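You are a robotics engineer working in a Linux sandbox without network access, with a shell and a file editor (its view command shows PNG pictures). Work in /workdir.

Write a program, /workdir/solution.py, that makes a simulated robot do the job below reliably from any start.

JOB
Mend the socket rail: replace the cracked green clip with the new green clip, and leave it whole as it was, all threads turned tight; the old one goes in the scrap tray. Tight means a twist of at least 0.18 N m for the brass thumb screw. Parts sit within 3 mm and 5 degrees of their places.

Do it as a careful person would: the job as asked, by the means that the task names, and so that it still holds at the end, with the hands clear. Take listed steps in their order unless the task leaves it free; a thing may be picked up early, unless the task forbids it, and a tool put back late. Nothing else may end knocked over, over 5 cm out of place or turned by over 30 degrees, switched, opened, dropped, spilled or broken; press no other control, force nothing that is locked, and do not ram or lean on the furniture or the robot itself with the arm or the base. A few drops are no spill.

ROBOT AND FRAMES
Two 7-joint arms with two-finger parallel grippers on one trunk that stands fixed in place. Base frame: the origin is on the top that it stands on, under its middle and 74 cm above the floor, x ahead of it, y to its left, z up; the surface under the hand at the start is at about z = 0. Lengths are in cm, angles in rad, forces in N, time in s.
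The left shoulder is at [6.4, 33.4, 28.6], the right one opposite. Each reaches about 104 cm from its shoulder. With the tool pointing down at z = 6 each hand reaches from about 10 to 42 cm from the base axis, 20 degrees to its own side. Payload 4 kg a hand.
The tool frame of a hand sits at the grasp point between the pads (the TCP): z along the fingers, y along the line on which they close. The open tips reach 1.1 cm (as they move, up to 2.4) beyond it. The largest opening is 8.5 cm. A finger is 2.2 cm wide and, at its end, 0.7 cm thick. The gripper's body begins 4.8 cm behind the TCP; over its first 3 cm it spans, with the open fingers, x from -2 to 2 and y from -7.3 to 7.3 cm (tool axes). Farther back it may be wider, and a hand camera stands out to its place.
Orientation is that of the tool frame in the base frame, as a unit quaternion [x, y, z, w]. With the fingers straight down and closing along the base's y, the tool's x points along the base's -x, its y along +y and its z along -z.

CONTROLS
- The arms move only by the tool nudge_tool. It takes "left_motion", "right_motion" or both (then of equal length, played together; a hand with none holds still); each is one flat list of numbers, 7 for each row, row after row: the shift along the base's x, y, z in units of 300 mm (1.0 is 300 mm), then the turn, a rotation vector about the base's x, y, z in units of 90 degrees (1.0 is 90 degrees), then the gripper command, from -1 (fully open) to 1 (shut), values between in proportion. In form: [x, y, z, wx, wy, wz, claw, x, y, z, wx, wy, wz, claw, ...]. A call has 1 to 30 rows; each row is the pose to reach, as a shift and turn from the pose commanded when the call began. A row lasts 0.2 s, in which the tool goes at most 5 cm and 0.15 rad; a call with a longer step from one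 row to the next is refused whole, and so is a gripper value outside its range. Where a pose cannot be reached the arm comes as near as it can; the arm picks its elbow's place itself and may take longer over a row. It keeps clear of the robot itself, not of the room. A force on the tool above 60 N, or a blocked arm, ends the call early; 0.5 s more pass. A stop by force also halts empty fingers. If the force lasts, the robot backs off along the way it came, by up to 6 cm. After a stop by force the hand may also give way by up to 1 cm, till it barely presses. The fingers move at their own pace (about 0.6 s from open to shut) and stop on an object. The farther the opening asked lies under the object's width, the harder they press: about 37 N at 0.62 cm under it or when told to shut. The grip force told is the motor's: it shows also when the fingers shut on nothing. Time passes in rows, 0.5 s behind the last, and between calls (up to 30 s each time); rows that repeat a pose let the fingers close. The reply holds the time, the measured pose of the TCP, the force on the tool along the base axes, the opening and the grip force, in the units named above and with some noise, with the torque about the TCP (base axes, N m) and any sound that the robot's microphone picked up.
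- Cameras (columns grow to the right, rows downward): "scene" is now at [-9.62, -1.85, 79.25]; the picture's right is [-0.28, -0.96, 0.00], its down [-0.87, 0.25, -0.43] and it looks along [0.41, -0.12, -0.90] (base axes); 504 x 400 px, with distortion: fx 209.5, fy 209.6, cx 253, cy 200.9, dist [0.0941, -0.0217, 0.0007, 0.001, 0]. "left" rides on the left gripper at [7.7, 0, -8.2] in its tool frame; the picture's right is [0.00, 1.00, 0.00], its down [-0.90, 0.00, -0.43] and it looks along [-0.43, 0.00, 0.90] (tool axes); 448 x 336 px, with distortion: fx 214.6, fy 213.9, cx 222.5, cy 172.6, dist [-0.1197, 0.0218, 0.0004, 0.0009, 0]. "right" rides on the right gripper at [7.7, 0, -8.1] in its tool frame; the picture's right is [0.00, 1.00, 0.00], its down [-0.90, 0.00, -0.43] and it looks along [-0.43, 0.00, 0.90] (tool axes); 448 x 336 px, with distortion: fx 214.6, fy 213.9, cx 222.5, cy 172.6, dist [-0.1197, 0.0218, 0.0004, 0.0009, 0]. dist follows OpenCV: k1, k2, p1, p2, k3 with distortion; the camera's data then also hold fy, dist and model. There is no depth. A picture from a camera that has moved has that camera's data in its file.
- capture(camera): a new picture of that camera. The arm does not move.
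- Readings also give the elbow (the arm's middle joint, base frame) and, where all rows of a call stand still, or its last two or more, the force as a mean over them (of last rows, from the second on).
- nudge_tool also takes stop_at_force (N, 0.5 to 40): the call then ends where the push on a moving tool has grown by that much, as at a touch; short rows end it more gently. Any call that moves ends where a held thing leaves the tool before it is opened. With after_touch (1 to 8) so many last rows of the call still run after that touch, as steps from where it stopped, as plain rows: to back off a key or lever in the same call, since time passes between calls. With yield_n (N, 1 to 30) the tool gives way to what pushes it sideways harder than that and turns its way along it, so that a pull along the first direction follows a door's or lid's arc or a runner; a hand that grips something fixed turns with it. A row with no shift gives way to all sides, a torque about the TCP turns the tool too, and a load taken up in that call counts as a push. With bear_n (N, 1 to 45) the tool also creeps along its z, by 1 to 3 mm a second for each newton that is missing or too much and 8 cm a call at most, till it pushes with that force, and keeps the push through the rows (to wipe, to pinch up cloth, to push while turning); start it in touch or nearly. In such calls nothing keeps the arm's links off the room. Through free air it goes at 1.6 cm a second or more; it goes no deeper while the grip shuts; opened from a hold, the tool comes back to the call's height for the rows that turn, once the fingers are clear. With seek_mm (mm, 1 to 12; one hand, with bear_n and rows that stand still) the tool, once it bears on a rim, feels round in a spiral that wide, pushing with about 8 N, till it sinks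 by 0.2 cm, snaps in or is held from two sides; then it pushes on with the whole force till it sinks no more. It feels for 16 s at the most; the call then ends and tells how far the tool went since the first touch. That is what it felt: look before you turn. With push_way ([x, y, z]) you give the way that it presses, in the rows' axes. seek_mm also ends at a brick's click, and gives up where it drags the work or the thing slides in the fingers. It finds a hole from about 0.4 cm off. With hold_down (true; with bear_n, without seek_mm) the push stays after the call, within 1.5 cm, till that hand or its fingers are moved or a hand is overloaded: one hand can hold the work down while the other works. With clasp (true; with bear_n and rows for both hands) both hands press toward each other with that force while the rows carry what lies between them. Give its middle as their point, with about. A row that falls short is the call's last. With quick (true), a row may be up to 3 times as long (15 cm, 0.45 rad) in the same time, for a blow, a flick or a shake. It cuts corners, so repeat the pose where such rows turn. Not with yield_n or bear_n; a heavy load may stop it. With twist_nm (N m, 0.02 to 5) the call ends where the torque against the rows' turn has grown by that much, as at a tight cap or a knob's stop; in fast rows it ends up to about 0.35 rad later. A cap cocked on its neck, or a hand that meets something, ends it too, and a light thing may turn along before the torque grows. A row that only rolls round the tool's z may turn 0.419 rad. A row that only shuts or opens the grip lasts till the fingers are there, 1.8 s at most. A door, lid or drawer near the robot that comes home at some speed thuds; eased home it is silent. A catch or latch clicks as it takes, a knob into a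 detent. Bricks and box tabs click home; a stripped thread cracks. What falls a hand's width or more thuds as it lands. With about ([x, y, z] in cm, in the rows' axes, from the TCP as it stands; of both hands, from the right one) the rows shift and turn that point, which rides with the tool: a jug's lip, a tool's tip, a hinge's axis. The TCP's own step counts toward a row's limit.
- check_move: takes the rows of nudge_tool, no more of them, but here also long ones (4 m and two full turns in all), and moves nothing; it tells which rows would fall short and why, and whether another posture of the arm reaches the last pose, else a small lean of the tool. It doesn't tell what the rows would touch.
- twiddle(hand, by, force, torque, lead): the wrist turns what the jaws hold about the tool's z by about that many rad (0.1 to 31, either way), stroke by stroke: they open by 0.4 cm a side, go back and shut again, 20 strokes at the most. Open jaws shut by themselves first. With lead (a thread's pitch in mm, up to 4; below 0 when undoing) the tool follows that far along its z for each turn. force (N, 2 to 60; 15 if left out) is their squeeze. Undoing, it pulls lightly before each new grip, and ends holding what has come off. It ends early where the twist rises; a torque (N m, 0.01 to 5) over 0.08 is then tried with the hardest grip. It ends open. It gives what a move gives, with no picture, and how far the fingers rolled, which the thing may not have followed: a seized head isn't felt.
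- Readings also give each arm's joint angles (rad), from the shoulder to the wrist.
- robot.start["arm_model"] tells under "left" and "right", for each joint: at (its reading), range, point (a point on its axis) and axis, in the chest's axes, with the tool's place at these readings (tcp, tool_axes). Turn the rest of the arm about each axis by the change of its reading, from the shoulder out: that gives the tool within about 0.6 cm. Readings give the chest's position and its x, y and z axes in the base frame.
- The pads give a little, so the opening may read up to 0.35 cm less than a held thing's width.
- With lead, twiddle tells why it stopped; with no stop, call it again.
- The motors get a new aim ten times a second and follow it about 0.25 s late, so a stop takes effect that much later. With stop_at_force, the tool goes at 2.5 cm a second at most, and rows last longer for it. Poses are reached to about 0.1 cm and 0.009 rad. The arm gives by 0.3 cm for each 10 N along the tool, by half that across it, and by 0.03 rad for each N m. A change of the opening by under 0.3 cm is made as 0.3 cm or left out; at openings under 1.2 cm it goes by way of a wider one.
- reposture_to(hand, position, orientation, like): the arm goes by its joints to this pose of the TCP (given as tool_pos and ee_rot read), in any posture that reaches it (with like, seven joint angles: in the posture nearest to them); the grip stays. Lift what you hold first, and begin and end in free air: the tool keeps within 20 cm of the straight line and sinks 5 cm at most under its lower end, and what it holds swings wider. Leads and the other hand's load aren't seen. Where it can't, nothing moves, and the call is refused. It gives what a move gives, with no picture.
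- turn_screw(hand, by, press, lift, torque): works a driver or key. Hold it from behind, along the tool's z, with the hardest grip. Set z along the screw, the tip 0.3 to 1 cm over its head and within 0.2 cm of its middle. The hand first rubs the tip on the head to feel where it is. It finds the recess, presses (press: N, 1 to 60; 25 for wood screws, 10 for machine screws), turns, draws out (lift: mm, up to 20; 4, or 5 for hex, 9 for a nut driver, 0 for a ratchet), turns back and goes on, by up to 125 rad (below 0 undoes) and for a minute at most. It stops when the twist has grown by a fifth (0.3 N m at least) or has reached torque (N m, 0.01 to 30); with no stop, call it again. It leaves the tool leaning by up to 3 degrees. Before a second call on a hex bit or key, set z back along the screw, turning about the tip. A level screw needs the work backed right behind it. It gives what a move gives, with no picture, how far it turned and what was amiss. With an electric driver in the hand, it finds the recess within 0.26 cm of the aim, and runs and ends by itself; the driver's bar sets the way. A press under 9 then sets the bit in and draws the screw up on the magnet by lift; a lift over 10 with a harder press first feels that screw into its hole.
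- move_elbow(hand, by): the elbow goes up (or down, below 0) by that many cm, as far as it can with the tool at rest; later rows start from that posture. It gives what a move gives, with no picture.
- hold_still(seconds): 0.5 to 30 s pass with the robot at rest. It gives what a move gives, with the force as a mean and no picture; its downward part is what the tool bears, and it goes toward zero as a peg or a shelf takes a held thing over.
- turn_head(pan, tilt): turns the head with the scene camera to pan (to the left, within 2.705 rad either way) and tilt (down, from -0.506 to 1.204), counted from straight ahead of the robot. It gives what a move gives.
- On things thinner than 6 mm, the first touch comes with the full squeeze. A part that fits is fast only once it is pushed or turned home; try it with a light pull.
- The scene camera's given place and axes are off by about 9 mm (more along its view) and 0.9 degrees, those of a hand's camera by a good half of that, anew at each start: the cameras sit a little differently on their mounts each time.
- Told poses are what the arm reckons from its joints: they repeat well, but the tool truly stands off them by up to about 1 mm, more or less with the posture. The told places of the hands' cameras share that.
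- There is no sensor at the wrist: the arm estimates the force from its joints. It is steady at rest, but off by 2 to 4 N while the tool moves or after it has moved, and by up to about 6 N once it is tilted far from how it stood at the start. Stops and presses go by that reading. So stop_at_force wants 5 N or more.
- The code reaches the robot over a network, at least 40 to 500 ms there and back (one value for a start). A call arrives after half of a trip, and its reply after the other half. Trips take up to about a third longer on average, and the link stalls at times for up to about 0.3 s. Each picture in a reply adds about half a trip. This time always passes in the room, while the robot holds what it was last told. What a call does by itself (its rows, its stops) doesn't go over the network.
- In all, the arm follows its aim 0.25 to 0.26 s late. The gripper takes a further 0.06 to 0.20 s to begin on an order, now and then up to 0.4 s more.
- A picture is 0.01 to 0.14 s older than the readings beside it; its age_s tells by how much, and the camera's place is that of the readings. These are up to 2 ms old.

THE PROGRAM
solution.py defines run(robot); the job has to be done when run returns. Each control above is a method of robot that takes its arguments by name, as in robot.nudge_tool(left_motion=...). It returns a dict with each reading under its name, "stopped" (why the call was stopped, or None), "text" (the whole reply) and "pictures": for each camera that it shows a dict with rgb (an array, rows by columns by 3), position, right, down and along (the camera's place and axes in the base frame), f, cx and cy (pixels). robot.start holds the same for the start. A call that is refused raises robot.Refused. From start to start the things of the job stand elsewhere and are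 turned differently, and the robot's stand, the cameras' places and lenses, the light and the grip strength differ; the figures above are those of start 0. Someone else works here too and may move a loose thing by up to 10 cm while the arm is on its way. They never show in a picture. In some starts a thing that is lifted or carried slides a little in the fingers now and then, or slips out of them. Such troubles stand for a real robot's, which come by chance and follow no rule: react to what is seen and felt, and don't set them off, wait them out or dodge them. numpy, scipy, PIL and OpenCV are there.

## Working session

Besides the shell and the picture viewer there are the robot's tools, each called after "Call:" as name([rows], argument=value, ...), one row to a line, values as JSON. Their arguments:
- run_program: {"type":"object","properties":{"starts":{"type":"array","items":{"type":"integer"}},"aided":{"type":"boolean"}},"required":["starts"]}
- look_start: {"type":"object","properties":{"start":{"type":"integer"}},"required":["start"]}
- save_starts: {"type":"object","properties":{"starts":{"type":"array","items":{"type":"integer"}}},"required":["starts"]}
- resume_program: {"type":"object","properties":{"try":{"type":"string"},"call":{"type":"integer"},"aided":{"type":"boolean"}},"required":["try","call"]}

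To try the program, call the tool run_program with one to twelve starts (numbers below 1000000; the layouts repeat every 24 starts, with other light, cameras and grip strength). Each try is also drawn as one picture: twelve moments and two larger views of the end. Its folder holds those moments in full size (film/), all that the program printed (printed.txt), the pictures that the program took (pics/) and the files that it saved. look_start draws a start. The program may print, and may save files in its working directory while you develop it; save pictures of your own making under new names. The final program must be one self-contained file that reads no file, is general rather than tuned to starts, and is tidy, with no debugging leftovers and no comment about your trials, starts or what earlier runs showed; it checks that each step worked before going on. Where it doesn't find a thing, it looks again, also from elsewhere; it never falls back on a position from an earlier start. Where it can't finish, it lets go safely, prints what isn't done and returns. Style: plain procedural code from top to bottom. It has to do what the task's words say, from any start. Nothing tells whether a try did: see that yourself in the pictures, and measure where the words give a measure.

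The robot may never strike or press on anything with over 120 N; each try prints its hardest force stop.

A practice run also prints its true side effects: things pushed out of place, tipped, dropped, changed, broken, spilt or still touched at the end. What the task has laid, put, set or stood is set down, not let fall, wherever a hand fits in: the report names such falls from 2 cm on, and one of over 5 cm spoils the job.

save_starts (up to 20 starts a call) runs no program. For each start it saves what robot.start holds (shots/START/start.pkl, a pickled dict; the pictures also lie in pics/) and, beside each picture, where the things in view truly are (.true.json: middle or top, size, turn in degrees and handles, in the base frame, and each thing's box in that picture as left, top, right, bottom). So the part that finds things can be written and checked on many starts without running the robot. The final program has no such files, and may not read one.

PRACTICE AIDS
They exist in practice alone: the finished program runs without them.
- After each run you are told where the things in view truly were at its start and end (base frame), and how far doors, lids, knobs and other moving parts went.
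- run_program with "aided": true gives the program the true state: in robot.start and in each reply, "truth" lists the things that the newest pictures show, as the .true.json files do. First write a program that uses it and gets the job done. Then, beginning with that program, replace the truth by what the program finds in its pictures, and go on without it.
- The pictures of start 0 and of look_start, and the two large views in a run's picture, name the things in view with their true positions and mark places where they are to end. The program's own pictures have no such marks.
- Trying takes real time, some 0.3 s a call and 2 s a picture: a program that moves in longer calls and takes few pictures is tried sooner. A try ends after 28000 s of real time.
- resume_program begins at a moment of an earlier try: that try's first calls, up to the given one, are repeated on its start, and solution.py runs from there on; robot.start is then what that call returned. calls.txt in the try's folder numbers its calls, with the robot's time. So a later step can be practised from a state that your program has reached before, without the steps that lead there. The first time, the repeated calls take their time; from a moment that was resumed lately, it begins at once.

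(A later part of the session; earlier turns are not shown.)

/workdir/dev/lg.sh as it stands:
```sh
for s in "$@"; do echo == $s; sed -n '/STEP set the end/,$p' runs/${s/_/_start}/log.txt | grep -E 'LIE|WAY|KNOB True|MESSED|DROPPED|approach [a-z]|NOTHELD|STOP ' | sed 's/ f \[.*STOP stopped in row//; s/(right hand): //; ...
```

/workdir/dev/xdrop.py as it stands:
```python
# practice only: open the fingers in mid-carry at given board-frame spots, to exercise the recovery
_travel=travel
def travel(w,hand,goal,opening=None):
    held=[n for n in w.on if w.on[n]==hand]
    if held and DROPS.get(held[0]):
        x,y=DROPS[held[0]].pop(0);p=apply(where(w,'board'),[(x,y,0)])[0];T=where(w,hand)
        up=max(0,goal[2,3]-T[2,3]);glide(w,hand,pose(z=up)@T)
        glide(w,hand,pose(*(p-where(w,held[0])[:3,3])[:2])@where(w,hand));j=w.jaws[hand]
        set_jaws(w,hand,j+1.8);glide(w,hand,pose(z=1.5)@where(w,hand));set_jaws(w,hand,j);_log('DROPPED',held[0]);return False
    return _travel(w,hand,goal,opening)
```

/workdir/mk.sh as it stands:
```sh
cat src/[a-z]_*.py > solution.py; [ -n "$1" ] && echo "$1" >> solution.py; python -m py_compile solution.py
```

Call:
run_program(starts=[1,14,7,11,18], aided=true)

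```text
start 1: the program ran to its end; ended at 664 s after 248 calls; force stops 0; side effects: none; picture: runs/054_start1/film.png
truly, at the start (base frame, cm): socket rail board middle [33.3, -25.6, 1.9], turned -52.0 degrees; red clip middle [23.4, -12.9, 3.6], turned -52.0 degrees; red-banded socket middle [23.4, -12.9, 5.6], turned -52.0 degrees; white clip middle [25.7, -15.9, 3.6], turned -52.0 degrees; white-banded socket middle [25.7, -15.9, 5.6], turned -52.0 degrees; yellow clip middle [28.1, -18.9, 3.6], turned -52.0 degrees; yellow-banded socket middle [28.1, -18.9, 5.6], turned -52.0 degrees; green clip middle [2.4, -15.3, 1.4], turned -12.0 degrees; green-banded socket middle [30.4, -21.9, 5.6], turned -52.0 degrees; orange clip middle [32.8, -24.9, 3.6], turned -52.0 degrees; orange-banded socket middle [32.8, -24.9, 5.6], turned -52.0 degrees; blue clip middle [35.2, -27.9, 3.6], turned -52.0 degrees; blue-banded socket middle [35.2, -27.9, 5.6], turned -52.0 degrees; end stop middle [37.9, -31.4, 3.0], turned -52.0 degrees; brass thumb screw middle [38.6, -32.2, 3.8], turned -52.0 degrees; cracked green clip middle [30.4, -21.9, 3.6], turned -52.0 degrees
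truly, at the end (base frame, cm): socket rail board middle [33.3, -25.5, 1.9], turned -52.0 degrees; red clip middle [23.4, -12.9, 3.6], turned -52.0 degrees; red-banded socket middle [23.4, -12.9, 5.6], turned -52.0 degrees; white clip middle [25.7, -15.9, 3.6], turned -52.0 degrees; white-banded socket middle [25.7, -15.9, 5.6], turned -52.0 degrees; yellow clip middle [28.1, -18.9, 3.6], turned -52.0 degrees; yellow-banded socket middle [28.1, -18.9, 5.6], turned -52.0 degrees; green clip middle [2.4, -15.3, 1.4], turned -12.0 degrees; green-banded socket middle [30.4, -21.9, 5.6], turned -52.0 degrees; orange clip middle [32.8, -24.9, 3.6], turned -52.0 degrees; orange-banded socket middle [32.8, -24.9, 5.6], turned -52.0 degrees; blue clip middle [35.1, -27.9, 3.6], turned -52.0 degrees; blue-banded socket middle [35.1, -27.9, 5.6], turned -52.0 degrees; end stop middle [37.6, -45.1, 0.8], turned -52.0 degrees; brass thumb screw middle [38.3, -46.0, 2.2], turned 24.0 degrees; cracked green clip middle [30.4, -21.9, 3.6], turned -52.0 degrees
The socket rail is mended.

start 14: the program ran to its end; ended at 628 s after 250 calls; force stops 0; side effects: none; picture: runs/054_start14/film.png
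truly, at the start (base frame, cm): socket rail board middle [26.2, 20.0, 1.9], turned -115.0 degrees; red clip middle [32.9, 34.6, 3.6], turned -115.0 degrees; red-banded socket middle [32.9, 34.6, 5.6], turned -115.0 degrees; white clip middle [31.3, 31.1, 3.6], turned -115.0 degrees; white-banded socket middle [31.3, 31.1, 5.6], turned -115.0 degrees; yellow clip middle [29.7, 27.7, 3.6], turned -115.0 degrees; yellow-banded socket middle [29.7, 27.7, 5.6], turned -115.0 degrees; green clip middle [21.2, 53.5, 1.4], turned -68.0 degrees; green-banded socket middle [28.1, 24.2, 5.6], turned -115.0 degrees; orange clip middle [26.5, 20.8, 3.6], turned -115.0 degrees; orange-banded socket middle [26.5, 20.8, 5.6], turned -115.0 degrees; blue clip middle [24.9, 17.3, 3.6], turned -115.0 degrees; blue-banded socket middle [24.9, 17.3, 5.6], turned -115.0 degrees; end stop middle [23.1, 13.3, 3.0], turned -115.0 degrees; brass thumb screw middle [22.6, 12.3, 3.8], turned -115.0 degrees; cracked green clip middle [28.1, 24.2, 3.6], turned -115.0 degrees
truly, at the end (base frame, cm): socket rail board middle [26.1, 20.0, 1.9], turned -115.0 degrees; red clip middle [32.9, 34.6, 3.6], turned -115.0 degrees; red-banded socket middle [32.9, 34.6, 5.6], turned -115.0 degrees; white clip middle [31.3, 31.2, 3.6], turned -115.0 degrees; white-banded socket middle [31.3, 31.2, 5.6], turned -115.0 degrees; yellow clip middle [29.7, 27.7, 3.6], turned -115.0 degrees; yellow-banded socket middle [29.7, 27.7, 5.6], turned -115.0 degrees; green-banded socket middle [28.1, 24.3, 5.6], turned -115.0 degrees; orange clip middle [26.5, 20.8, 3.6], turned -115.0 degrees; orange-banded socket middle [26.5, 20.8, 5.6], turned -115.0 degrees; blue clip middle [24.9, 17.4, 3.6], turned -115.0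 degrees; blue-banded socket middle [24.9, 17.4, 5.6], turned -115.0 degrees; end stop middle [26.4, 0.1, 0.8], turned -115.0 degrees; brass thumb screw middle [25.9, -0.9, 2.2], turned -127.0 degrees; cracked green clip middle [28.1, 24.3, 3.6], turned -115.0 degrees; scrap tray top [15.5, -13.0, 0.4], turned -90.0 degrees
The socket rail is mended.

start 7: the program ran to its end; ended at 640 s after 237 calls; force stops 0; side effects: none; picture: runs/054_start7/film.png
truly, at the start (base frame, cm): socket rail board middle [35.0, -24.6, 1.9], turned -16.0 degrees; red clip middle [19.5, -20.1, 3.6], turned -16.0 degrees; red-banded socket middle [19.5, -20.1, 5.6], turned -16.0 degrees; white clip middle [23.2, -21.2, 3.6], turned -16.0 degrees; white-banded socket middle [23.2, -21.2, 5.6], turned -16.0 degrees; yellow clip middle [26.8, -22.2, 3.6], turned -16.0 degrees; yellow-banded socket middle [26.8, -22.2, 5.6], turned -16.0 degrees; green clip middle [-5.1, -19.1, 1.4], turned -28.0 degrees; green-banded socket middle [30.5, -23.3, 5.6], turned -16.0 degrees; orange clip middle [34.1, -24.4, 3.6], turned -16.0 degrees; orange-banded socket middle [34.1, -24.4, 5.6], turned -16.0 degrees; blue clip middle [37.8, -25.4, 3.6], turned -16.0 degrees; blue-banded socket middle [37.8, -25.4, 5.6], turned -16.0 degrees; end stop middle [42.1, -26.7, 3.0], turned -16.0 degrees; brass thumb screw middle [43.1, -27.0, 3.8], turned -16.0 degrees; cracked green clip middle [30.5, -23.3, 3.6], turned -16.0 degrees
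truly, at the end (base frame, cm): socket rail board middle [34.9, -24.6, 1.9], turned -16.0 degrees; red clip middle [19.5, -20.1, 3.6], turned -16.0 degrees; red-banded socket middle [19.5, -20.1, 5.6], turned -16.0 degrees; white clip middle [23.1, -21.2, 3.6], turned -16.0 degrees; white-banded socket middle [23.1, -21.2, 5.6], turned -16.0 degrees; yellow clip middle [26.8, -22.2, 3.6], turned -16.0 degrees; yellow-banded socket middle [26.8, -22.2, 5.6], turned -16.0 degrees; green clip middle [-5.1, -19.1, 1.4], turned -28.0 degrees; green-banded socket middle [30.4, -23.3, 5.6], turned -16.0 degrees; orange clip middle [34.1, -24.3, 3.6], turned -16.0 degrees; orange-banded socket middle [34.1, -24.3, 5.6], turned -16.0 degrees; blue clip middle [37.7, -25.4, 3.6], turned -16.0 degrees; blue-banded socket middle [37.7, -25.4, 5.6], turned -16.0 degrees; end stop middle [49.7, -37.8, 0.8], turned -17.0 degrees; brass thumb screw middle [50.7, -38.2, 2.2], turned -33.0 degrees; cracked green clip middle [30.4, -23.3, 3.6], turned -16.0 degrees
The socket rail is mended.

start 11: the program ran to its end; ended at 669 s after 281 calls; force stops 0; side effects: none; picture: runs/054_start11/film.png
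truly, at the start (base frame, cm): socket rail board middle [28.9, -18.9, 1.9], turned -65.0 degrees; red clip middle [22.2, -4.3, 3.6], turned -65.0 degrees; red-banded socket middle [22.2, -4.3, 5.6], turned -65.0 degrees; white clip middle [23.8, -7.7, 3.6], turned -65.0 degrees; white-banded socket middle [23.8, -7.7, 5.6], turned -65.0 degrees; yellow clip middle [25.4, -11.2, 3.6], turned -65.0 degrees; yellow-banded socket middle [25.4, -11.2, 5.6], turned -65.0 degrees; green clip middle [-8.0, -17.2, 1.4], turned -72.0 degrees; green-banded socket middle [27.0, -14.7, 5.6], turned -65.0 degrees; orange clip middle [28.6, -18.1, 3.6], turned -65.0 degrees; orange-banded socket middle [28.6, -18.1, 5.6], turned -65.0 degrees; blue clip middle [30.2, -21.6, 3.6], turned -65.0 degrees; blue-banded socket middle [30.2, -21.6, 5.6], turned -65.0 degrees; end stop middle [32.0, -25.6, 3.0], turned -65.0 degrees; brass thumb screw middle [32.5, -26.6, 3.8], turned -65.0 degrees; cracked green clip middle [27.0, -14.7, 3.6], turned -65.0 degrees
truly, at the end (base frame, cm): socket rail board middle [29.0, -18.9, 1.9], turned -65.0 degrees; red clip middle [22.2, -4.3, 3.6], turned -65.0 degrees; red-banded socket middle [22.2, -4.3, 5.6], turned -65.0 degrees; white clip middle [23.8, -7.8, 3.6], turned -65.0 degrees; white-banded socket middle [23.8, -7.8, 5.6], turned -65.0 degrees; yellow clip middle [25.4, -11.2, 3.6], turned -65.0 degrees; yellow-banded socket middle [25.4, -11.2, 5.6], turned -65.0 degrees; green clip middle [-8.0, -17.2, 1.4], turned -72.0 degrees; green-banded socket middle [27.0, -14.7, 5.6], turned -65.0 degrees; orange clip middle [28.6, -18.1, 3.6], turned -65.0 degrees; orange-banded socket middle [28.6, -18.1, 5.6], turned -65.0 degrees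; blue clip middle [30.2, -21.6, 3.6], turned -65.0 degrees; blue-banded socket middle [30.2, -21.6, 5.6], turned -65.0 degrees; end stop middle [44.4, -31.8, 0.8], turned -66.0 degrees; brass thumb screw middle [44.9, -32.8, 2.2], turned -171.0 degrees; cracked green clip middle [27.0, -14.7, 3.6], turned -65.0 degrees
The socket rail is mended.

start 18: the program ran to its end; ended at 723 s after 283 calls; force stops 0; side effects: none; picture: runs/054_start18/film.png
truly, at the start (base frame, cm): socket rail board middle [25.6, 24.8, 1.9], turned -119.0 degrees; red clip middle [33.3, 38.9, 3.6], turned -119.0 degrees; red-banded socket middle [33.3, 38.9, 5.6], turned -119.0 degrees; white clip middle [31.5, 35.6, 3.6], turned -119.0 degrees; white-banded socket middle [31.5, 35.6, 5.6], turned -119.0 degrees; yellow clip middle [29.6, 32.3, 3.6], turned -119.0 degrees; yellow-banded socket middle [29.6, 32.3, 5.6], turned -119.0 degrees; green clip middle [21.9, 50.8, 1.4], turned -64.0 degrees; green-banded socket middle [27.8, 28.9, 5.6], turned -119.0 degrees; orange clip middle [26.0, 25.6, 3.6], turned -119.0 degrees; orange-banded socket middle [26.0, 25.6, 5.6], turned -119.0 degrees; blue clip middle [24.1, 22.3, 3.6], turned -119.0 degrees; blue-banded socket middle [24.1, 22.3, 5.6], turned -119.0 degrees; end stop middle [22.0, 18.4, 3.0], turned -119.0 degrees; brass thumb screw middle [21.5, 17.4, 3.8], turned -119.0 degrees; cracked green clip middle [27.8, 28.9, 3.6], turned -119.0 degrees
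truly, at the end (base frame, cm): socket rail board middle [25.6, 24.8, 1.9], turned -119.0 degrees; red clip middle [33.3, 38.9, 3.6], turned -119.0 degrees; red-banded socket middle [33.3, 38.9, 5.6], turned -119.0 degrees; white clip middle [31.5, 35.6, 3.6], turned -119.0 degrees; white-banded socket middle [31.5, 35.6, 5.6], turned -119.0 degrees; yellow clip middle [29.7, 32.2, 3.6], turned -119.0 degrees; yellow-banded socket middle [29.7, 32.2, 5.6], turned -119.0 degrees; green-banded socket middle [27.8, 28.9, 5.6], turned -119.0 degrees; orange clip middle [26.0, 25.6, 3.6], turned -119.0 degrees; orange-banded socket middle [26.0, 25.6, 5.6], turned -119.0 degrees; blue clip middle [24.2, 22.2, 3.6], turned -119.0 degrees; blue-banded socket middle [24.2, 22.2, 5.6], turned -119.0 degrees; end stop middle [24.7, 4.8, 0.8], turned -119.0 degrees; brass thumb screw middle [24.1, 3.8, 2.2], turned 76.0 degrees; cracked green clip middle [27.8, 28.9, 3.6], turned -119.0 degrees; scrap tray top [15.5, -13.0, 0.4], turned -90.0 degrees
The socket rail is mended.
```

```bash
cd /workdir; bash dev/lg.sh 054_1 054_14 054_7 054_11 054_18 | sed -E 's/ \[[^]]*\] lean/ l/g; s/T \(\[[^]]*\],/T(/g'; grep -l 'hardest press' runs/054*/log.txt; bash mk.sh "$(cat dev/xdrop.py)
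_R=np.random.default_rng();DROPS={}
def _arm(w): DROPS['stop']=[(_R.uniform(12,18),np.sign((inv(where(w,'board'))@free_places(w,'stop',on_rail(w,17)[:3,3])[0][0])[1,3])*_R.uniform(3.2,5.6))];_log('DROPPED at',_r(DROPS['stop']))
STEPS[2:]=[('a',_arm),STEPS[2],('a',_arm),STEPS[8],('a',_arm),STEPS[2],('a',_arm),STEPS[8]]"
```

```text
== 054_1
stop ('right', 0, 0)|screw ('right', 0, 0)|MESSED 0 False|v24 stop 0.059 l 0 T( 0, -52.0)|WAY v24 lean 0 yaw -51 (0, -52.0)|v28 screw 0.043 l 180 T( 180, -27.0)|v32 screw 0.059 l 177 T( 180, -27.0)|stop ('right', 0, 0)|screw None|screw ('right', -135, -52)|v43 screw 0.057 l 98 T( 90, -142.0)|screw ('right', 180, 52)|KNOB True|stop ('right', 0, 0)
== 054_14
stop ('left', 0, 0)|screw ('left', 0, 0)|MESSED 0 False|v24 stop 0.058 l 1 T( 0, -115.0)|WAY v24 lean 1 yaw -115 (0, -115.0)|v28 screw 0.053 l 179 T( 180, -109.0)|v32 screw 0.060 l 179 T( 180, -109.0)|stop ('right', 180, 0)|screw None|screw ('right', -45, 51)|v43 screw 0.062 l 93 T( 90, -5.0)|screw ('left', 0, -51)|KNOB True|stop ('left', 0, 0)
== 054_7
stop ('right', 0, 0)|screw ('right', 0, 0)|MESSED 0 False|v24 stop 0.064 l 1 T( 0, -16.0)|WAY v24 lean 1 yaw -15 (0, -16.0)|v28 screw 0.044 l 179 T( 180, 41.0)|v32 screw 0.040 l 180 T( 180, 41.0)|stop ('right', 0, 0)|screw None|screw ('right', 45, -60)|#169 r set_down/lower [62.26, -42.52, 2.58] 12 force|v43 screw 0.060 l 93 T( 90, 41.0)|screw ('right', 0, -42)|KNOB True|stop ('right', 0, 0)
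== 054_11
stop ('left', 0, 0)|screw ('left', 0, 0)|MESSED 0 False|v26 stop 0.051 l 176 T( 0, -64.0)|WAY v26 lean 4 yaw -62 (0, -64.0)|v30 screw 0.038 l 173 T( 180, -30.0)|stop ('left', 0, 0)|screw None|screw ('right', 0, 51)|#165 r set_down/lower [44.66, -33.02, 2.6] 12 force|v41 screw 0.050 l 92 T( 90, 35.0)|screw ('right', 180, 52)|KNOB True|stop ('right', 180, 0)
== 054_18
stop ('right', 180, 0)|screw ('right', 180, 0)|MESSED 0 False|v25 stop 0.066 l 2 T( 0, -119.0)|WAY v25 lean 2 yaw -119 (0, -119.0)|v29 screw 0.049 l 178 T( 180, -73.0)|v33 screw 0.050 l 178 T( 180, -73.0)|stop ('right', 180, 0)|screw None|screw ('right', -90, -60)|#200 r set_down/lower [34.54, 4.43, 2.63] 12 force|v44 screw 0.063 l 95 T( 90, 160.0)|screw ('left', 180, 43)|KNOB True|stop ('right', 180, 0)
```

Call:
run_program(starts=[2,9,0,3,6,13], aided=true)

```text
start 2: the program ran to its end; ended at 1109 s after 527 calls; force stops 0; side effects: none; picture: runs/055_start2/film.png
truly, at the start (base frame, cm): socket rail board middle [32.1, -28.4, 1.9], turned -43.0 degrees; red clip middle [20.3, -17.5, 3.6], turned -43.0 degrees; red-banded socket middle [20.3, -17.5, 5.6], turned -43.0 degrees; white clip middle [23.1, -20.0, 3.6], turned -43.0 degrees; white-banded socket middle [23.1, -20.0, 5.6], turned -43.0 degrees; yellow clip middle [25.9, -22.6, 3.6], turned -43.0 degrees; yellow-banded socket middle [25.9, -22.6, 5.6], turned -43.0 degrees; green clip middle [6.7, -13.7, 1.4], turned -65.0 degrees; green-banded socket middle [28.7, -25.2, 5.6], turned -43.0 degrees; orange clip middle [31.5, -27.8, 3.6], turned -43.0 degrees; orange-banded socket middle [31.5, -27.8, 5.6], turned -43.0 degrees; blue clip middle [34.3, -30.4, 3.6], turned -43.0 degrees;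 blue-banded socket middle [34.3, -30.4, 5.6], turned -43.0 degrees; end stop middle [37.5, -33.4, 3.0], turned -43.0 degrees; brass thumb screw middle [38.3, -34.2, 3.8], turned -43.0 degrees; cracked green clip middle [28.7, -25.2, 3.6], turned -43.0 degrees
truly, at the end (base frame, cm): socket rail board middle [32.1, -28.4, 1.9], turned -43.0 degrees; red clip middle [20.3, -17.5, 3.6], turned -43.0 degrees; red-banded socket middle [20.3, -17.5, 5.6], turned -43.0 degrees; white clip middle [23.1, -20.0, 3.6], turned -43.0 degrees; white-banded socket middle [23.1, -20.0, 5.6], turned -43.0 degrees; yellow clip middle [25.9, -22.6, 3.6], turned -43.0 degrees; yellow-banded socket middle [25.9, -22.6, 5.6], turned -43.0 degrees; green clip middle [6.7, -13.7, 1.4], turned -65.0 degrees; green-banded socket middle [28.7, -25.2, 5.6], turned -43.0 degrees; orange clip middle [31.5, -27.8, 3.6], turned -43.0 degrees; orange-banded socket middle [31.5, -27.8, 5.6], turned -43.0 degrees; blue clip middle [34.3, -30.4, 3.6], turned -43.0 degrees; blue-banded socket middle [34.3, -30.4, 5.6], turned -43.0 degrees; end stop middle [41.4, -37.0, 3.0], turned -43.0 degrees; brass thumb screw middle [42.2, -37.8, 4.4], turned 155.0 degrees; cracked green clip middle [28.7, -25.2, 3.6], turned -43.0 degrees
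The socket rail is mended.

start 9: the program ran to its end; ended at 1949 s after 940 calls; force stops 0; side effects: none; picture: runs/055_start9/film.png
truly, at the start (base frame, cm): socket rail board middle [43.7, 34.0, 1.9], turned -129.0 degrees; red clip middle [53.9, 46.5, 3.6], turned -129.0 degrees; red-banded socket middle [53.9, 46.5, 5.6], turned -129.0 degrees; white clip middle [51.5, 43.5, 3.6], turned -129.0 degrees; white-banded socket middle [51.5, 43.5, 5.6], turned -129.0 degrees; yellow clip middle [49.1, 40.6, 3.6], turned -129.0 degrees; yellow-banded socket middle [49.1, 40.6, 5.6], turned -129.0 degrees; green clip middle [35.7, 48.2, 1.4], turned -137.0 degrees; green-banded socket middle [46.7, 37.6, 5.6], turned -129.0 degrees; orange clip middle [44.3, 34.7, 3.6], turned -129.0 degrees; orange-banded socket middle [44.3, 34.7, 5.6], turned -129.0 degrees; blue clip middle [41.8, 31.7, 3.6], turned -129.0 degrees; blue-banded socket middle [41.8, 31.7, 5.6], turned -129.0 degrees; end stop middle [39.0, 28.3, 3.0], turned -129.0 degrees; brass thumb screw middle [38.3, 27.4, 3.8], turned -129.0 degrees; cracked green clip middle [46.7, 37.6, 3.6], turned -129.0 degrees
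truly, at the end (base frame, cm): socket rail board middle [43.8, 34.1, 1.9], turned -129.0 degrees; red clip middle [54.0, 46.5, 3.6], turned -129.0 degrees; red-banded socket middle [54.0, 46.6, 5.6], turned -129.0 degrees; white clip middle [51.6, 43.6, 3.6], turned -129.0 degrees; white-banded socket middle [51.6, 43.6, 5.6], turned -129.0 degrees; yellow clip middle [49.2, 40.7, 3.6], turned -129.0 degrees; yellow-banded socket middle [49.2, 40.7, 5.6], turned -129.0 degrees; green clip middle [35.7, 48.2, 1.4], turned -137.0 degrees; green-banded socket middle [46.8, 37.7, 5.6], turned -129.0 degrees; orange clip middle [44.3, 34.8, 3.6], turned -129.0 degrees; orange-banded socket middle [44.3, 34.8, 5.6], turned -129.0 degrees; blue clip middle [41.9, 31.9, 3.6], turned -129.0 degrees; blue-banded socket middle [41.9, 31.9, 5.6], turned -129.0 degrees; end stop middle [25.6, 26.1, 1.7], turned -119.0 degrees; brass thumb screw middle [23.8, 25.8, 1.5], turned -120.0 degrees; cracked green clip middle [46.8, 37.7, 3.6], turned -129.0 degrees
Stopped because the end stop cannot be brought to its place. Not done: set the end stop aside; a; put the end stop back

start 0: the program ran to its end; ended at 1045 s after 459 calls; force stops 0; side effects: none; picture: runs/055_start0/film.png
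truly, at the start (base frame, cm): socket rail board middle [19.7, -17.6, 1.9], turned -72.0 degrees; red clip middle [14.6, -2.3, 3.6], turned -72.0 degrees; red-banded socket middle [14.6, -2.3, 5.6], turned -72.0 degrees; white clip middle [15.8, -5.9, 3.6], turned -72.0 degrees; white-banded socket middle [15.8, -5.9, 5.6], turned -72.0 degrees; yellow clip middle [17.0, -9.5, 3.6], turned -72.0 degrees; yellow-banded socket middle [17.0, -9.5, 5.6], turned -72.0 degrees; green clip middle [-3.0, -17.8, 1.4], turned -61.0 degrees; green-banded socket middle [18.2, -13.2, 5.6], turned -72.0 degrees; orange clip middle [19.4, -16.8, 3.6], turned -72.0 degrees; orange-banded socket middle [19.4, -16.8, 5.6], turned -72.0 degrees; blue clip middle [20.6, -20.4, 3.6], turned -72.0 degrees; blue-banded socket middle [20.6, -20.4, 5.6], turned -72.0 degrees; end stop middle [22.0, -24.6, 3.0], turned -72.0 degrees; brass thumb screw middle [22.3, -25.7, 3.8], turned -72.0 degrees; cracked green clip middle [18.2, -13.2, 3.6], turned -72.0 degrees
truly, at the end (base frame, cm): socket rail board middle [19.6, -17.6, 1.9], turned -72.0 degrees; red clip middle [14.6, -2.3, 3.6], turned -72.0 degrees; red-banded socket middle [14.6, -2.3, 5.6], turned -72.0 degrees; white clip middle [15.8, -5.9, 3.6], turned -72.0 degrees; white-banded socket middle [15.8, -5.9, 5.6], turned -72.0 degrees; yellow clip middle [17.0, -9.5, 3.6], turned -72.0 degrees; yellow-banded socket middle [17.0, -9.5, 5.6], turned -72.0 degrees; green clip middle [-3.0, -17.8, 1.4], turned -61.0 degrees; green-banded socket middle [18.2, -13.2, 5.6], turned -72.0 degrees; orange clip middle [19.4, -16.8, 3.6], turned -72.0 degrees; orange-banded socket middle [19.4, -16.8, 5.6], turned -72.0 degrees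; blue clip middle [20.5, -20.4, 3.6], turned -72.0 degrees; blue-banded socket middle [20.5, -20.4, 5.6], turned -72.0 degrees; end stop middle [23.6, -29.7, 3.0], turned -72.0 degrees; brass thumb screw middle [23.9, -30.7, 4.4], turned 61.0 degrees; cracked green clip middle [18.2, -13.2, 3.6], turned -72.0 degrees
The socket rail is mended.

start 3: the program ran to its end; ended at 446 s after 140 calls; force stops 0; side effects: none; picture: runs/055_start3/film.png
truly, at the start (base frame, cm): socket rail board middle [44.6, 30.9, 1.9], turned -117.0 degrees; red clip middle [51.9, 45.2, 3.6], turned -117.0 degrees; red-banded socket middle [51.9, 45.2, 5.6], turned -117.0 degrees; white clip middle [50.2, 41.8, 3.6], turned -117.0 degrees; white-banded socket middle [50.2, 41.8, 5.6], turned -117.0 degrees; yellow clip middle [48.5, 38.4, 3.6], turned -117.0 degrees; yellow-banded socket middle [48.5, 38.4, 5.6], turned -117.0 degrees; green clip middle [46.0, 56.2, 1.4], turned -147.0 degrees; green-banded socket middle [46.7, 35.0, 5.6], turned -117.0 degrees; orange clip middle [45.0, 31.7, 3.6], turned -117.0 degrees; orange-banded socket middle [45.0, 31.7, 5.6], turned -117.0 degrees; blue clip middle [43.3, 28.3, 3.6], turned -117.0 degrees; blue-banded socket middle [43.3, 28.3, 5.6], turned -117.0 degrees; end stop middle [41.3, 24.3, 3.0], turned -117.0 degrees; brass thumb screw middle [40.8, 23.3, 3.8], turned -117.0 degrees; cracked green clip middle [46.7, 35.0, 3.6], turned -117.0 degrees
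truly, at the end (base frame, cm): socket rail board middle [44.6, 30.9, 1.9], turned -117.0 degrees; red-banded socket middle [51.9, 45.2, 5.6], turned -117.0 degrees; green-banded socket middle [46.7, 35.0, 5.6], turned -117.0 degrees; orange clip middle [45.0, 31.7, 3.6], turned -117.0 degrees; orange-banded socket middle [45.0, 31.7, 5.6], turned -117.0 degrees; blue clip middle [43.2, 28.3, 3.6], turned -117.0 degrees; blue-banded socket middle [43.2, 28.3, 5.6], turned -117.0 degrees; end stop middle [33.0, 24.8, 1.7], turned 124.0 degrees; brass thumb screw middle [33.3, 26.2, 1.6], turned 148.0 degrees; cracked green clip middle [46.7, 35.0, 3.6], turned -117.0 degrees; scrap tray top [16.4, 18.8, 0.4], turned 53.0 degrees; scrap tray middle [16.4, 18.8, 1.3], turned 53.0 degrees; socket rail leaflet middle [49.3, 4.6, 13.3], turned -135.0 degrees
Stopped because the end stop cannot be brought to its place. Not done: set the end stop aside; a; put the end stop back; a; set the end stop aside; a; put the end stop back

start 6: the program ran to its end; ended at 1197 s after 577 calls; force stops 0; side effects: none; picture: runs/055_start6/film.png
truly, at the start (base frame, cm): socket rail board middle [27.9, -26.7, 1.9], turned -46.0 degrees; red clip middle [16.7, -15.1, 3.6], turned -46.0 degrees; red-banded socket middle [16.7, -15.1, 5.6], turned -46.0 degrees; white clip middle [19.4, -17.8, 3.6], turned -46.0 degrees; white-banded socket middle [19.4, -17.8, 5.6], turned -46.0 degrees; yellow clip middle [22.0, -20.6, 3.6], turned -46.0 degrees; yellow-banded socket middle [22.0, -20.6, 5.6], turned -46.0 degrees; green clip middle [7.1, -12.9, 1.4], turned -8.0 degrees; green-banded socket middle [24.7, -23.3, 5.6], turned -46.0 degrees; orange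 clip middle [27.3, -26.1, 3.6], turned -46.0 degrees; orange-banded socket middle [27.3, -26.1, 5.6], turned -46.0 degrees; blue clip middle [30.0, -28.8, 3.6], turned -46.0 degrees; blue-banded socket middle [30.0, -28.8, 5.6], turned -46.0 degrees; end stop middle [33.1, -32.0, 3.0], turned -46.0 degrees; brass thumb screw middle [33.8, -32.8, 3.8], turned -46.0 degrees; cracked green clip middle [24.7, -23.3, 3.6], turned -46.0 degrees
truly, at the end (base frame, cm): socket rail board middle [27.7, -26.6, 1.9], turned -46.0 degrees; red clip middle [16.6, -14.9, 3.6], turned -47.0 degrees; red-banded socket middle [16.6, -14.9, 5.6], turned -47.0 degrees; white clip middle [19.2, -17.7, 3.6], turned -46.0 degrees; white-banded socket middle [19.2, -17.7, 5.6], turned -47.0 degrees; yellow clip middle [21.9, -20.4, 3.6], turned -46.0 degrees; yellow-banded socket middle [21.9, -20.4, 5.6], turned -46.0 degrees; green clip middle [7.1, -12.9, 1.4], turned -8.0 degrees; green-banded socket middle [24.5, -23.2, 5.6], turned -46.0 degrees; orange clip middle [27.1, -26.0, 3.6], turned -46.0 degrees; orange-banded socket middle [27.1, -26.0, 5.6], turned -46.0 degrees; blue clip middle [29.7, -28.7, 3.6], turned -46.0 degrees; blue-banded socket middle [29.7, -28.7, 5.6], turned -46.0 degrees; end stop middle [36.4, -35.6, 3.0], turned -47.0 degrees; brass thumb screw middle [37.2, -36.5, 4.4], turned 29.0 degrees; cracked green clip middle [24.5, -23.2, 3.6], turned -46.0 degrees
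The socket rail is mended.

start 13: the program ran to its end; ended at 615 s after 247 calls; force stops 0; side effects: none; picture: runs/055_start13/film.png
truly, at the start (base frame, cm): socket rail board middle [35.3, 30.0, 1.9], turned -120.0 degrees; red clip middle [43.3, 44.1, 3.6], turned -120.0 degrees; red-banded socket middle [43.3, 44.1, 5.6], turned -120.0 degrees; white clip middle [41.4, 40.7, 3.6], turned -120.0 degrees; white-banded socket middle [41.4, 40.7, 5.6], turned -120.0 degrees; yellow clip middle [39.5, 37.4, 3.6], turned -120.0 degrees; yellow-banded socket middle [39.5, 37.4, 5.6], turned -120.0 degrees; green clip middle [22.6, 43.7, 1.4], turned -90.0 degrees; green-banded socket middle [37.6, 34.1, 5.6], turned -120.0 degrees; orange clip middle [35.8, 30.8, 3.6], turned -120.0 degrees; orange-banded socket middle [35.8, 30.8, 5.6], turned -120.0 degrees; blue clip middle [33.9, 27.5, 3.6], turned -120.0 degrees; blue-banded socket middle [33.9, 27.5, 5.6], turned -120.0 degrees; end stop middle [31.7, 23.6, 3.0], turned -120.0 degrees; brass thumb screw middle [31.2, 22.7, 3.8], turned -120.0 degrees; cracked green clip middle [37.6, 34.1, 3.6], turned -120.0 degrees
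truly, at the end (base frame, cm): socket rail board middle [35.2, 30.0, 1.9], turned -120.0 degrees; red clip middle [43.2, 43.9, 3.6], turned -120.0 degrees; red-banded socket middle [43.2, 44.0, 5.6], turned -120.0 degrees; white clip middle [41.3, 40.6, 3.6], turned -120.0 degrees; white-banded socket middle [41.4, 40.7, 5.6], turned -120.0 degrees; yellow clip middle [39.5, 37.3, 3.6], turned -120.0 degrees; yellow-banded socket middle [39.5, 37.4, 5.6], turned -120.0 degrees; green clip middle [22.6, 43.7, 1.4], turned -90.0 degrees; green-banded socket middle [37.6, 34.1, 5.6], turned -120.0 degrees; orange clip middle [35.7, 30.7, 3.6], turned -120.0 degrees; orange-banded socket middle [35.7, 30.8, 5.6], turned -120.0 degrees; blue clip middle [33.8, 27.4, 3.6], turned -120.0 degrees; blue-banded socket middle [33.8, 27.4, 5.6], turned -120.0 degrees; end stop middle [21.5, 25.2, 0.8], turned 100.0 degrees; brass thumb screw middle [21.4, 19.9, 1.3], turned 77.0 degrees; cracked green clip middle [37.6, 34.0, 3.6], turned -120.0 degrees
Stopped because the fingers do not get round the thumb screw. Not done: set the end stop aside; a; put the end stop back; a; set the end stop aside; a; put the end stop back
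```

```bash
cd /workdir; cat >> dev/lg.sh <<'E'
E
sed -i "s/| cut -c1-95/| sed -E 's\/ \\\\[[^]]*\\\\] lean\/ l\/g; s\/T \\\\(\\\\[[^]]*\\\\],\/T(\/g; s\/.right., \/R\/; s\/.left., \/L\/' | cut -c1-95/" dev/lg.sh; bash dev/lg.sh 055_2 055_9 055_0 055_3 055_6 055_13; grep -l 'hardest press' runs/055*/log.txt
```

```text
== 055_2
stop (R0, 0)|DROPPED stop|NOTHELD stop 2.83|v19 stop 0.054 l 3 T( 0, -43.0)|stop (R180, 0)|DROPPED at [[13.68, -5.21]]|stop (R180, 0)|DROPPED stop|NOTHELD stop 2.83|v29 stop 0.011 l 93 T( 90, -37.0)|v33 stop 0.014 l 91 T( 90, -37.0)|stop (R-90, 43)|#183 r set_down/lower [50.44, -35.01, 2.29] 8 force|v40 stop 0.056 l 1 T( 0, 136.0)|stop (R0, 0)|DROPPED at [[12.81, 3.6]]|stop (R0, 0)|DROPPED stop|NOTHELD stop 2.83|v52 stop 0.044 l 4 T( 0, -51.0)|stop (R0, 0)|DROPPED at [[14.22, 5.04]]|stop (R0, 0)|DROPPED stop|NOTHELD stop 2.92|v62 stop 0.022 l 92 T( 90, -57.0)|stop (R-90, 85)|v69 stop 0.044 l 92 T( 90, -52.0)|stop (R90, 78)|v76 stop 0.057 l 16 T( 11, -43.0)|stop (R90, 18)|v83 stop 0.044 l 16 T( 9, 47.0)|stop (R-90, 18)|v90 stop 0.053 l 12 T( 6, -133.0)|stop (R180, 0)|#477 r travel/travel [41.67, -36.62, 6.42] 7 the held thing left the tool; the commanded pose i|NOTHELD stop 2.83|v96 stop 0.039 l 4 T( 7, -65.0)|stop (R0, 0)
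== 055_9
stop (R180, 0)|DROPPED stop|NOTHELD stop 2.83|v20 stop 0.015 l 92 T( 90, -124.0)|stop (R-90, 78)|v27 stop 0.047 l 20 T( 15, -177.0)|stop (R-90, 18)|v34 stop 0.053 l 2 T( 0, 140.0)|stop (R0, 0)|DROPPED at [[16.86, -5.0]]|stop (R180, 0)|DROPPED stop|NOTHELD stop 2.83|v44 stop 0.025 l 89 T( 90, -119.0)|stop (R-90, 78)|#256 r travel/travel [25.33, 17.38, 18.35] 7 the arm was blocked; the commanded pose is now the|#258 r travel/travel [20.73, 13.09, 19.05] 5 the arm was blocked (upper arm on something outsid|v51 stop 0.061 l 7 T( 3, 143.0)|stop (R180, 0)|DROPPED at [[16.79, -4.22]]|stop (R180, 0)|DROPPED stop|NOTHELD stop 2.83|#317 r travel/travel [33.61, -0.32, 30.2] 5 the arm was blocked; the commanded pose is now the |#342 r travel/travel [18.54, 6.18, 20.94] 5 the arm was blocked (forearm on something outside);|#343 move_ r travel/raise_elbow [17.95, 6.34, 20.67] f [0.5, -0.2, 0.6] w 4.76 0.0 sw-91 q7 2.9|v63 stop 0.023 l 85 T( 90, -121.0)|stop (R90, -77)|#385 r release/withdraw [26.49, 24.26, 8.41] 6 the arm was blocked (upper arm on something outs|#390 r travel/travel [30.0, 17.71, 17.07] 5 the arm was blocked (upper arm on something outside|#392 r travel/travel [27.01, 15.19, 18.12] 4 the arm was blocked (upper arm on something outsid|#415 r travel/travel [18.25, 6.16, 21.21] 6 the arm was blocked (forearm on something outside);|#416 move_ r travel/raise_elbow [17.77, 6.3, 21.02] f [1.3, 0.1, -0.1] w 8.53 0.0 sw-89 q7 2.97|v70 stop 0.046 l 88 T( 90, -120.0)|stop (R90, -77)|#455 r travel/travel [27.88, 23.82, 9.61] 3 the arm was blocked (upper arm on something outside|#457 r travel/travel [23.84, 18.29, 14.53] 5 the arm was blocked (upper arm on something outsid|#459 r travel/travel [20.26, 13.18, 14.82] 6 the arm was blocked (upper arm on something outsid|v77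 stop 0.040 l 90 T( 90, -128.0)|stop (R90, -85)|#504 r set_down/lower [24.81, 26.36, 4.44] 7 the arm was blocked (upper arm on something outsid|#505 r set_down/lower [24.42, 26.44, 5.11] 4 the arm was blocked (upper arm on something outsid|#506 r travel/travel [24.14, 26.54, 5.52] 4 the arm was blocked (upper arm on something outside|#511 r set_down/lower [25.0, 26.1, 4.04] 7 the arm was blocked (upper arm on something outside)|#512 r set_down/lower [24.86, 26.13, 4.6] 3 the arm was blocked (upper arm on something outside|v88 stop 0.042 l 90 T( 90, -128.0)|#547 r travel/travel [32.42, -5.12, 31.98] 5 the arm was blocked (upper arm on something outsid|#549 r travel/travel [32.58, -3.3, 30.54] 4 the arm was blocked; the commanded pose is now the |#551 r travel/travel [32.86, -0.54, 28.85] 4 the arm was blocked; the commanded pose is now the|stop (R90, -85)|#565 r travel/travel [25.76, 25.6, 4.59] 5 the arm was blocked (upper arm on something outside)|#571 r set_down/lower [25.05, 26.11, 4.73] 4 the arm was blocked (upper arm on something outsid|#572 r set_down/lower [24.94, 26.13, 4.94] 3 the arm was blocked (upper arm on something outsid|#573 r travel/travel [24.62, 26.24, 5.14] 4 the arm was blocked (upper arm on something outside|v98 stop 0.043 l 90 T( 90, -128.0)|#610 r travel/travel [31.6, -1.9, 30.99] 6 the arm was blocked (upper arm on something outside)|#612 r travel/travel [31.44, -1.01, 30.44] 3 the arm was blocked (upper arm on something outsid|#614 r travel/travel [31.57, 0.78, 28.77] 4 the arm was blocked; the commanded pose is now the |stop (R90, -85)|#628 r travel/travel [25.71, 25.63, 4.58] 5 the arm was blocked (upper arm on something outside|#633 r set_down/lower [25.35, 25.77, 4.15] 5 the arm was blocked (upper arm on something outsid|#634 r set_down/lower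 [25.0, 26.12, 5.08] 3 the arm was blocked (upper arm on something outside|#635 r travel/travel [24.8, 26.14, 5.12] 3 the arm was blocked (upper arm on something outside)|#655 r travel/travel [22.95, 6.97, 24.55] 9 the arm was blocked; the commanded pose is now the |#657 r travel/travel [17.01, 2.76, 20.54] 5 the arm was blocked (upper arm on something outside|v108 stop 0.043 l 89 T( 90, -128.0)|stop (R90, -85)|#696 r travel/travel [25.72, 25.58, 4.57] 5 the arm was blocked (upper arm on something outside|#701 r set_down/lower [25.37, 25.94, 3.86] 7 the arm was blocked; the commanded pose is now the|#703 r release/withdraw [24.46, 25.92, 5.05] 3 the arm was blocked (upper arm on something outs|#708 r travel/travel [27.44, 18.01, 15.34] 5 the arm was blocked (upper arm on something outsid|#710 r travel/travel [24.36, 13.86, 15.53] 4 the arm was blocked (upper arm on something outsid|#732 r travel/travel [18.27, 6.18, 21.35] 6 the arm was blocked (forearm on something outside);|#733 move_ r travel/raise_elbow [17.64, 6.36, 21.05] f [0.4, 1.4, 0.4] w 8.53 0.0 sw-87 q7 2.97|v115 stop 0.048 l 87 T( 90, -103.0)|stop (R90, -77)|#771 r release/withdraw [26.51, 24.47, 7.82] 5 the arm was blocked (upper arm on something outs|#776 r travel/travel [28.51, 19.05, 14.78] 5 the arm was blocked (upper arm on something outsid|#778 r travel/travel [25.35, 14.7, 15.25] 4 the arm was blocked (upper arm on something outside|#801 r travel/travel [18.45, 6.23, 21.43] 5 the arm was blocked (forearm on something outside);|#802 move_ r travel/raise_elbow [18.02, 6.25, 21.13] f [0.3, 1.0, -1.0] w 8.53 0.0 sw-88 q7 2.9|v122 stop 0.048 l 87 T( 90, -112.0)|stop (R90, -77)|#840 r release/withdraw [26.35, 24.69, 7.63] 5 the arm was blocked (upper arm on something outs|#845 r travel/travel [28.52, 19.06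, 14.68] 5 the arm was blocked (upper arm on something outsid|#847 r travel/travel [25.2, 14.59, 15.06] 4 the arm was blocked (upper arm on something outside|#870 r travel/travel [18.32, 6.16, 21.35] 6 the arm was blocked (forearm on something outside);|#871 move_ r travel/raise_elbow [17.88, 6.34, 21.18] f [0.6, 0.2, -1.2] w 8.53 0.0 sw-89 q7 2.9|v129 stop 0.047 l 90 T( 90, -119.0)|stop (R90, -85)|#902 r travel/travel [25.61, 25.91, 4.91] 5 the arm was blocked (upper arm on something outside|#907 r set_down/lower [25.35, 26.06, 4.09] 6 the arm was blocked (upper arm on something outsid|#908 r set_down/lower [24.67, 26.18, 5.01] 3 the arm was blocked (upper arm on something outsid|#909 r travel/travel [24.76, 26.3, 5.31] 4 the arm was blocked (upper arm on something outside)|v139 stop 0.047 l 90 T( 90, -119.0)
== 055_0
stop (L0, 0)|DROPPED stop|NOTHELD stop 2.85|v20 stop 0.047 l 95 T( 90, -71.0)|stop (R90, 52)|v27 stop 0.026 l 10 T( 5, -25.0)|stop (R0, 0)|DROPPED at [[14.2, 4.58]]|stop (L0, 9)|DROPPED stop|NOTHELD stop 2.85|v37 stop 0.063 l 95 T( 90, -79.0)|stop (L90, 61)|v44 stop 0.057 l 8 T( 4, -162.0)|stop (L0, 0)|DROPPED at [[13.92, 5.41]]|stop (L0, 0)|DROPPED stop|NOTHELD stop 2.85|v62 stop 0.065 l 97 T( 90, -82.0)|stop (R90, 61)|v69 stop 0.050 l 21 T( 15, -157.0)|stop (R90, 18)|#364 r set_down/lower [35.29, -28.76, 2.38] 8 force|v76 stop 0.043 l 12 T( 7, 21.0)|stop (R0, 0)|DROPPED at [[14.27, 3.7]]|stop (L0, 9)|DROPPED stop|NOTHELD stop 2.85|v86 stop 0.058 l 1 T( 0, -71.0)|stop (L0, 0)
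== 055_3
stop (R180, 0)|DROPPED stop|NOTHELD stop 2.83|v19 stop 0.022 l 91 T( 90, -115.0)|stop (R-90, 69)|v26 stop 0.046 l 97 T( 90, 124.0)|stop None
== 055_6
stop (R0, 0)|DROPPED stop|NOTHELD stop 2.85|v19 stop 0.021 l 89 T( 90, -45.0)|stop (L90, 61)|v26 stop 0.062 l 0 T( 0, -136.0)|v30 screw 0.045 l 179 T( 180, 154.0)|v34 screw 0.054 l 180 T( 180, 154.0)|screw None|screw (R-45, -43)|v41 screw 0.054 l 89 T( 90, 42.0)|screw (R0, -42)|stop (R180, 0)|DROPPED at [[14.43, 3.93]]|stop (R180, 0)|DROPPED stop|NOTHELD stop 2.85|v58 stop 0.023 l 89 T( 90, -58.0)|stop (R90, 61)|v65 stop 0.055 l 1 T( 0, -47.0)|stop (R0, 0)|DROPPED at [[16.06, -4.1]]|stop (R0, 0)|DROPPED stop|NOTHELD stop 2.85|v77 stop 0.016 l 69 T( 90, -43.0)|stop (R90, -34)|#417 r set_down/lower [34.13, -46.54, 3.02] 5 force|v84 stop 0.037 l 6 T( 10, -179.0)|stop (R0, 0)|#451 r set_down/lower [34.05, -45.7, 2.56] 8 force|DROPPED at [[14.27, 4.38]]|stop (R0, 0)|DROPPED stop|NOTHELD stop 2.85|v94 stop 0.017 l 81 T( 90, -58.0)|stop (R90, 52)|#509 r set_down/lower [52.27, -32.03, 2.76] 8 force|v101 stop 0.047 l 14 T( 14, -45.0)|stop (R0, 0)
== 055_13
stop (R180, 0)|DROPPED stop|NOTHELD stop 2.85|v20 stop 0.015 l 89 T( 90, -111.0)|stop (R90, -85)|v27 stop 0.068 l 179 T( 0, 99.0)|v31 screw 0.059 l 89 T( 90, 74.0)|screw None|#164 l take/[20.97, 20.39, 4.09] 12 force|#169 l take/[21.03, 20.38, 4.08] 12 force|#179 r take/[20.42, 20.46, 4.09] 12 force|#184 r take/[20.09, 20.66, 4.06] 12 force|#189 r take/[20.93, 20.46, 4.1] 11 force|#199 r take/[20.56, 20.51, 4.1] 12 force|#204 r take/[20.16, 20.64, 4.07] 12 force|#210 r take/[20.95, 20.39, 4.09] 11 force|#215 r take/[20.52, 20.52, 4.1] 13 force|#220 r take/[20.15, 20.55, 4.09] 11 force|#225 r take/[21.0, 20.46, 4.11] 12 force|#234 r take/[20.51, 20.55, 4.09] 12 force|#239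 r take/[20.13, 20.62, 4.05] 11 force|#244 r take/[20.94, 20.49, 4.08] 12 force
runs/055_start9/log.txt
```

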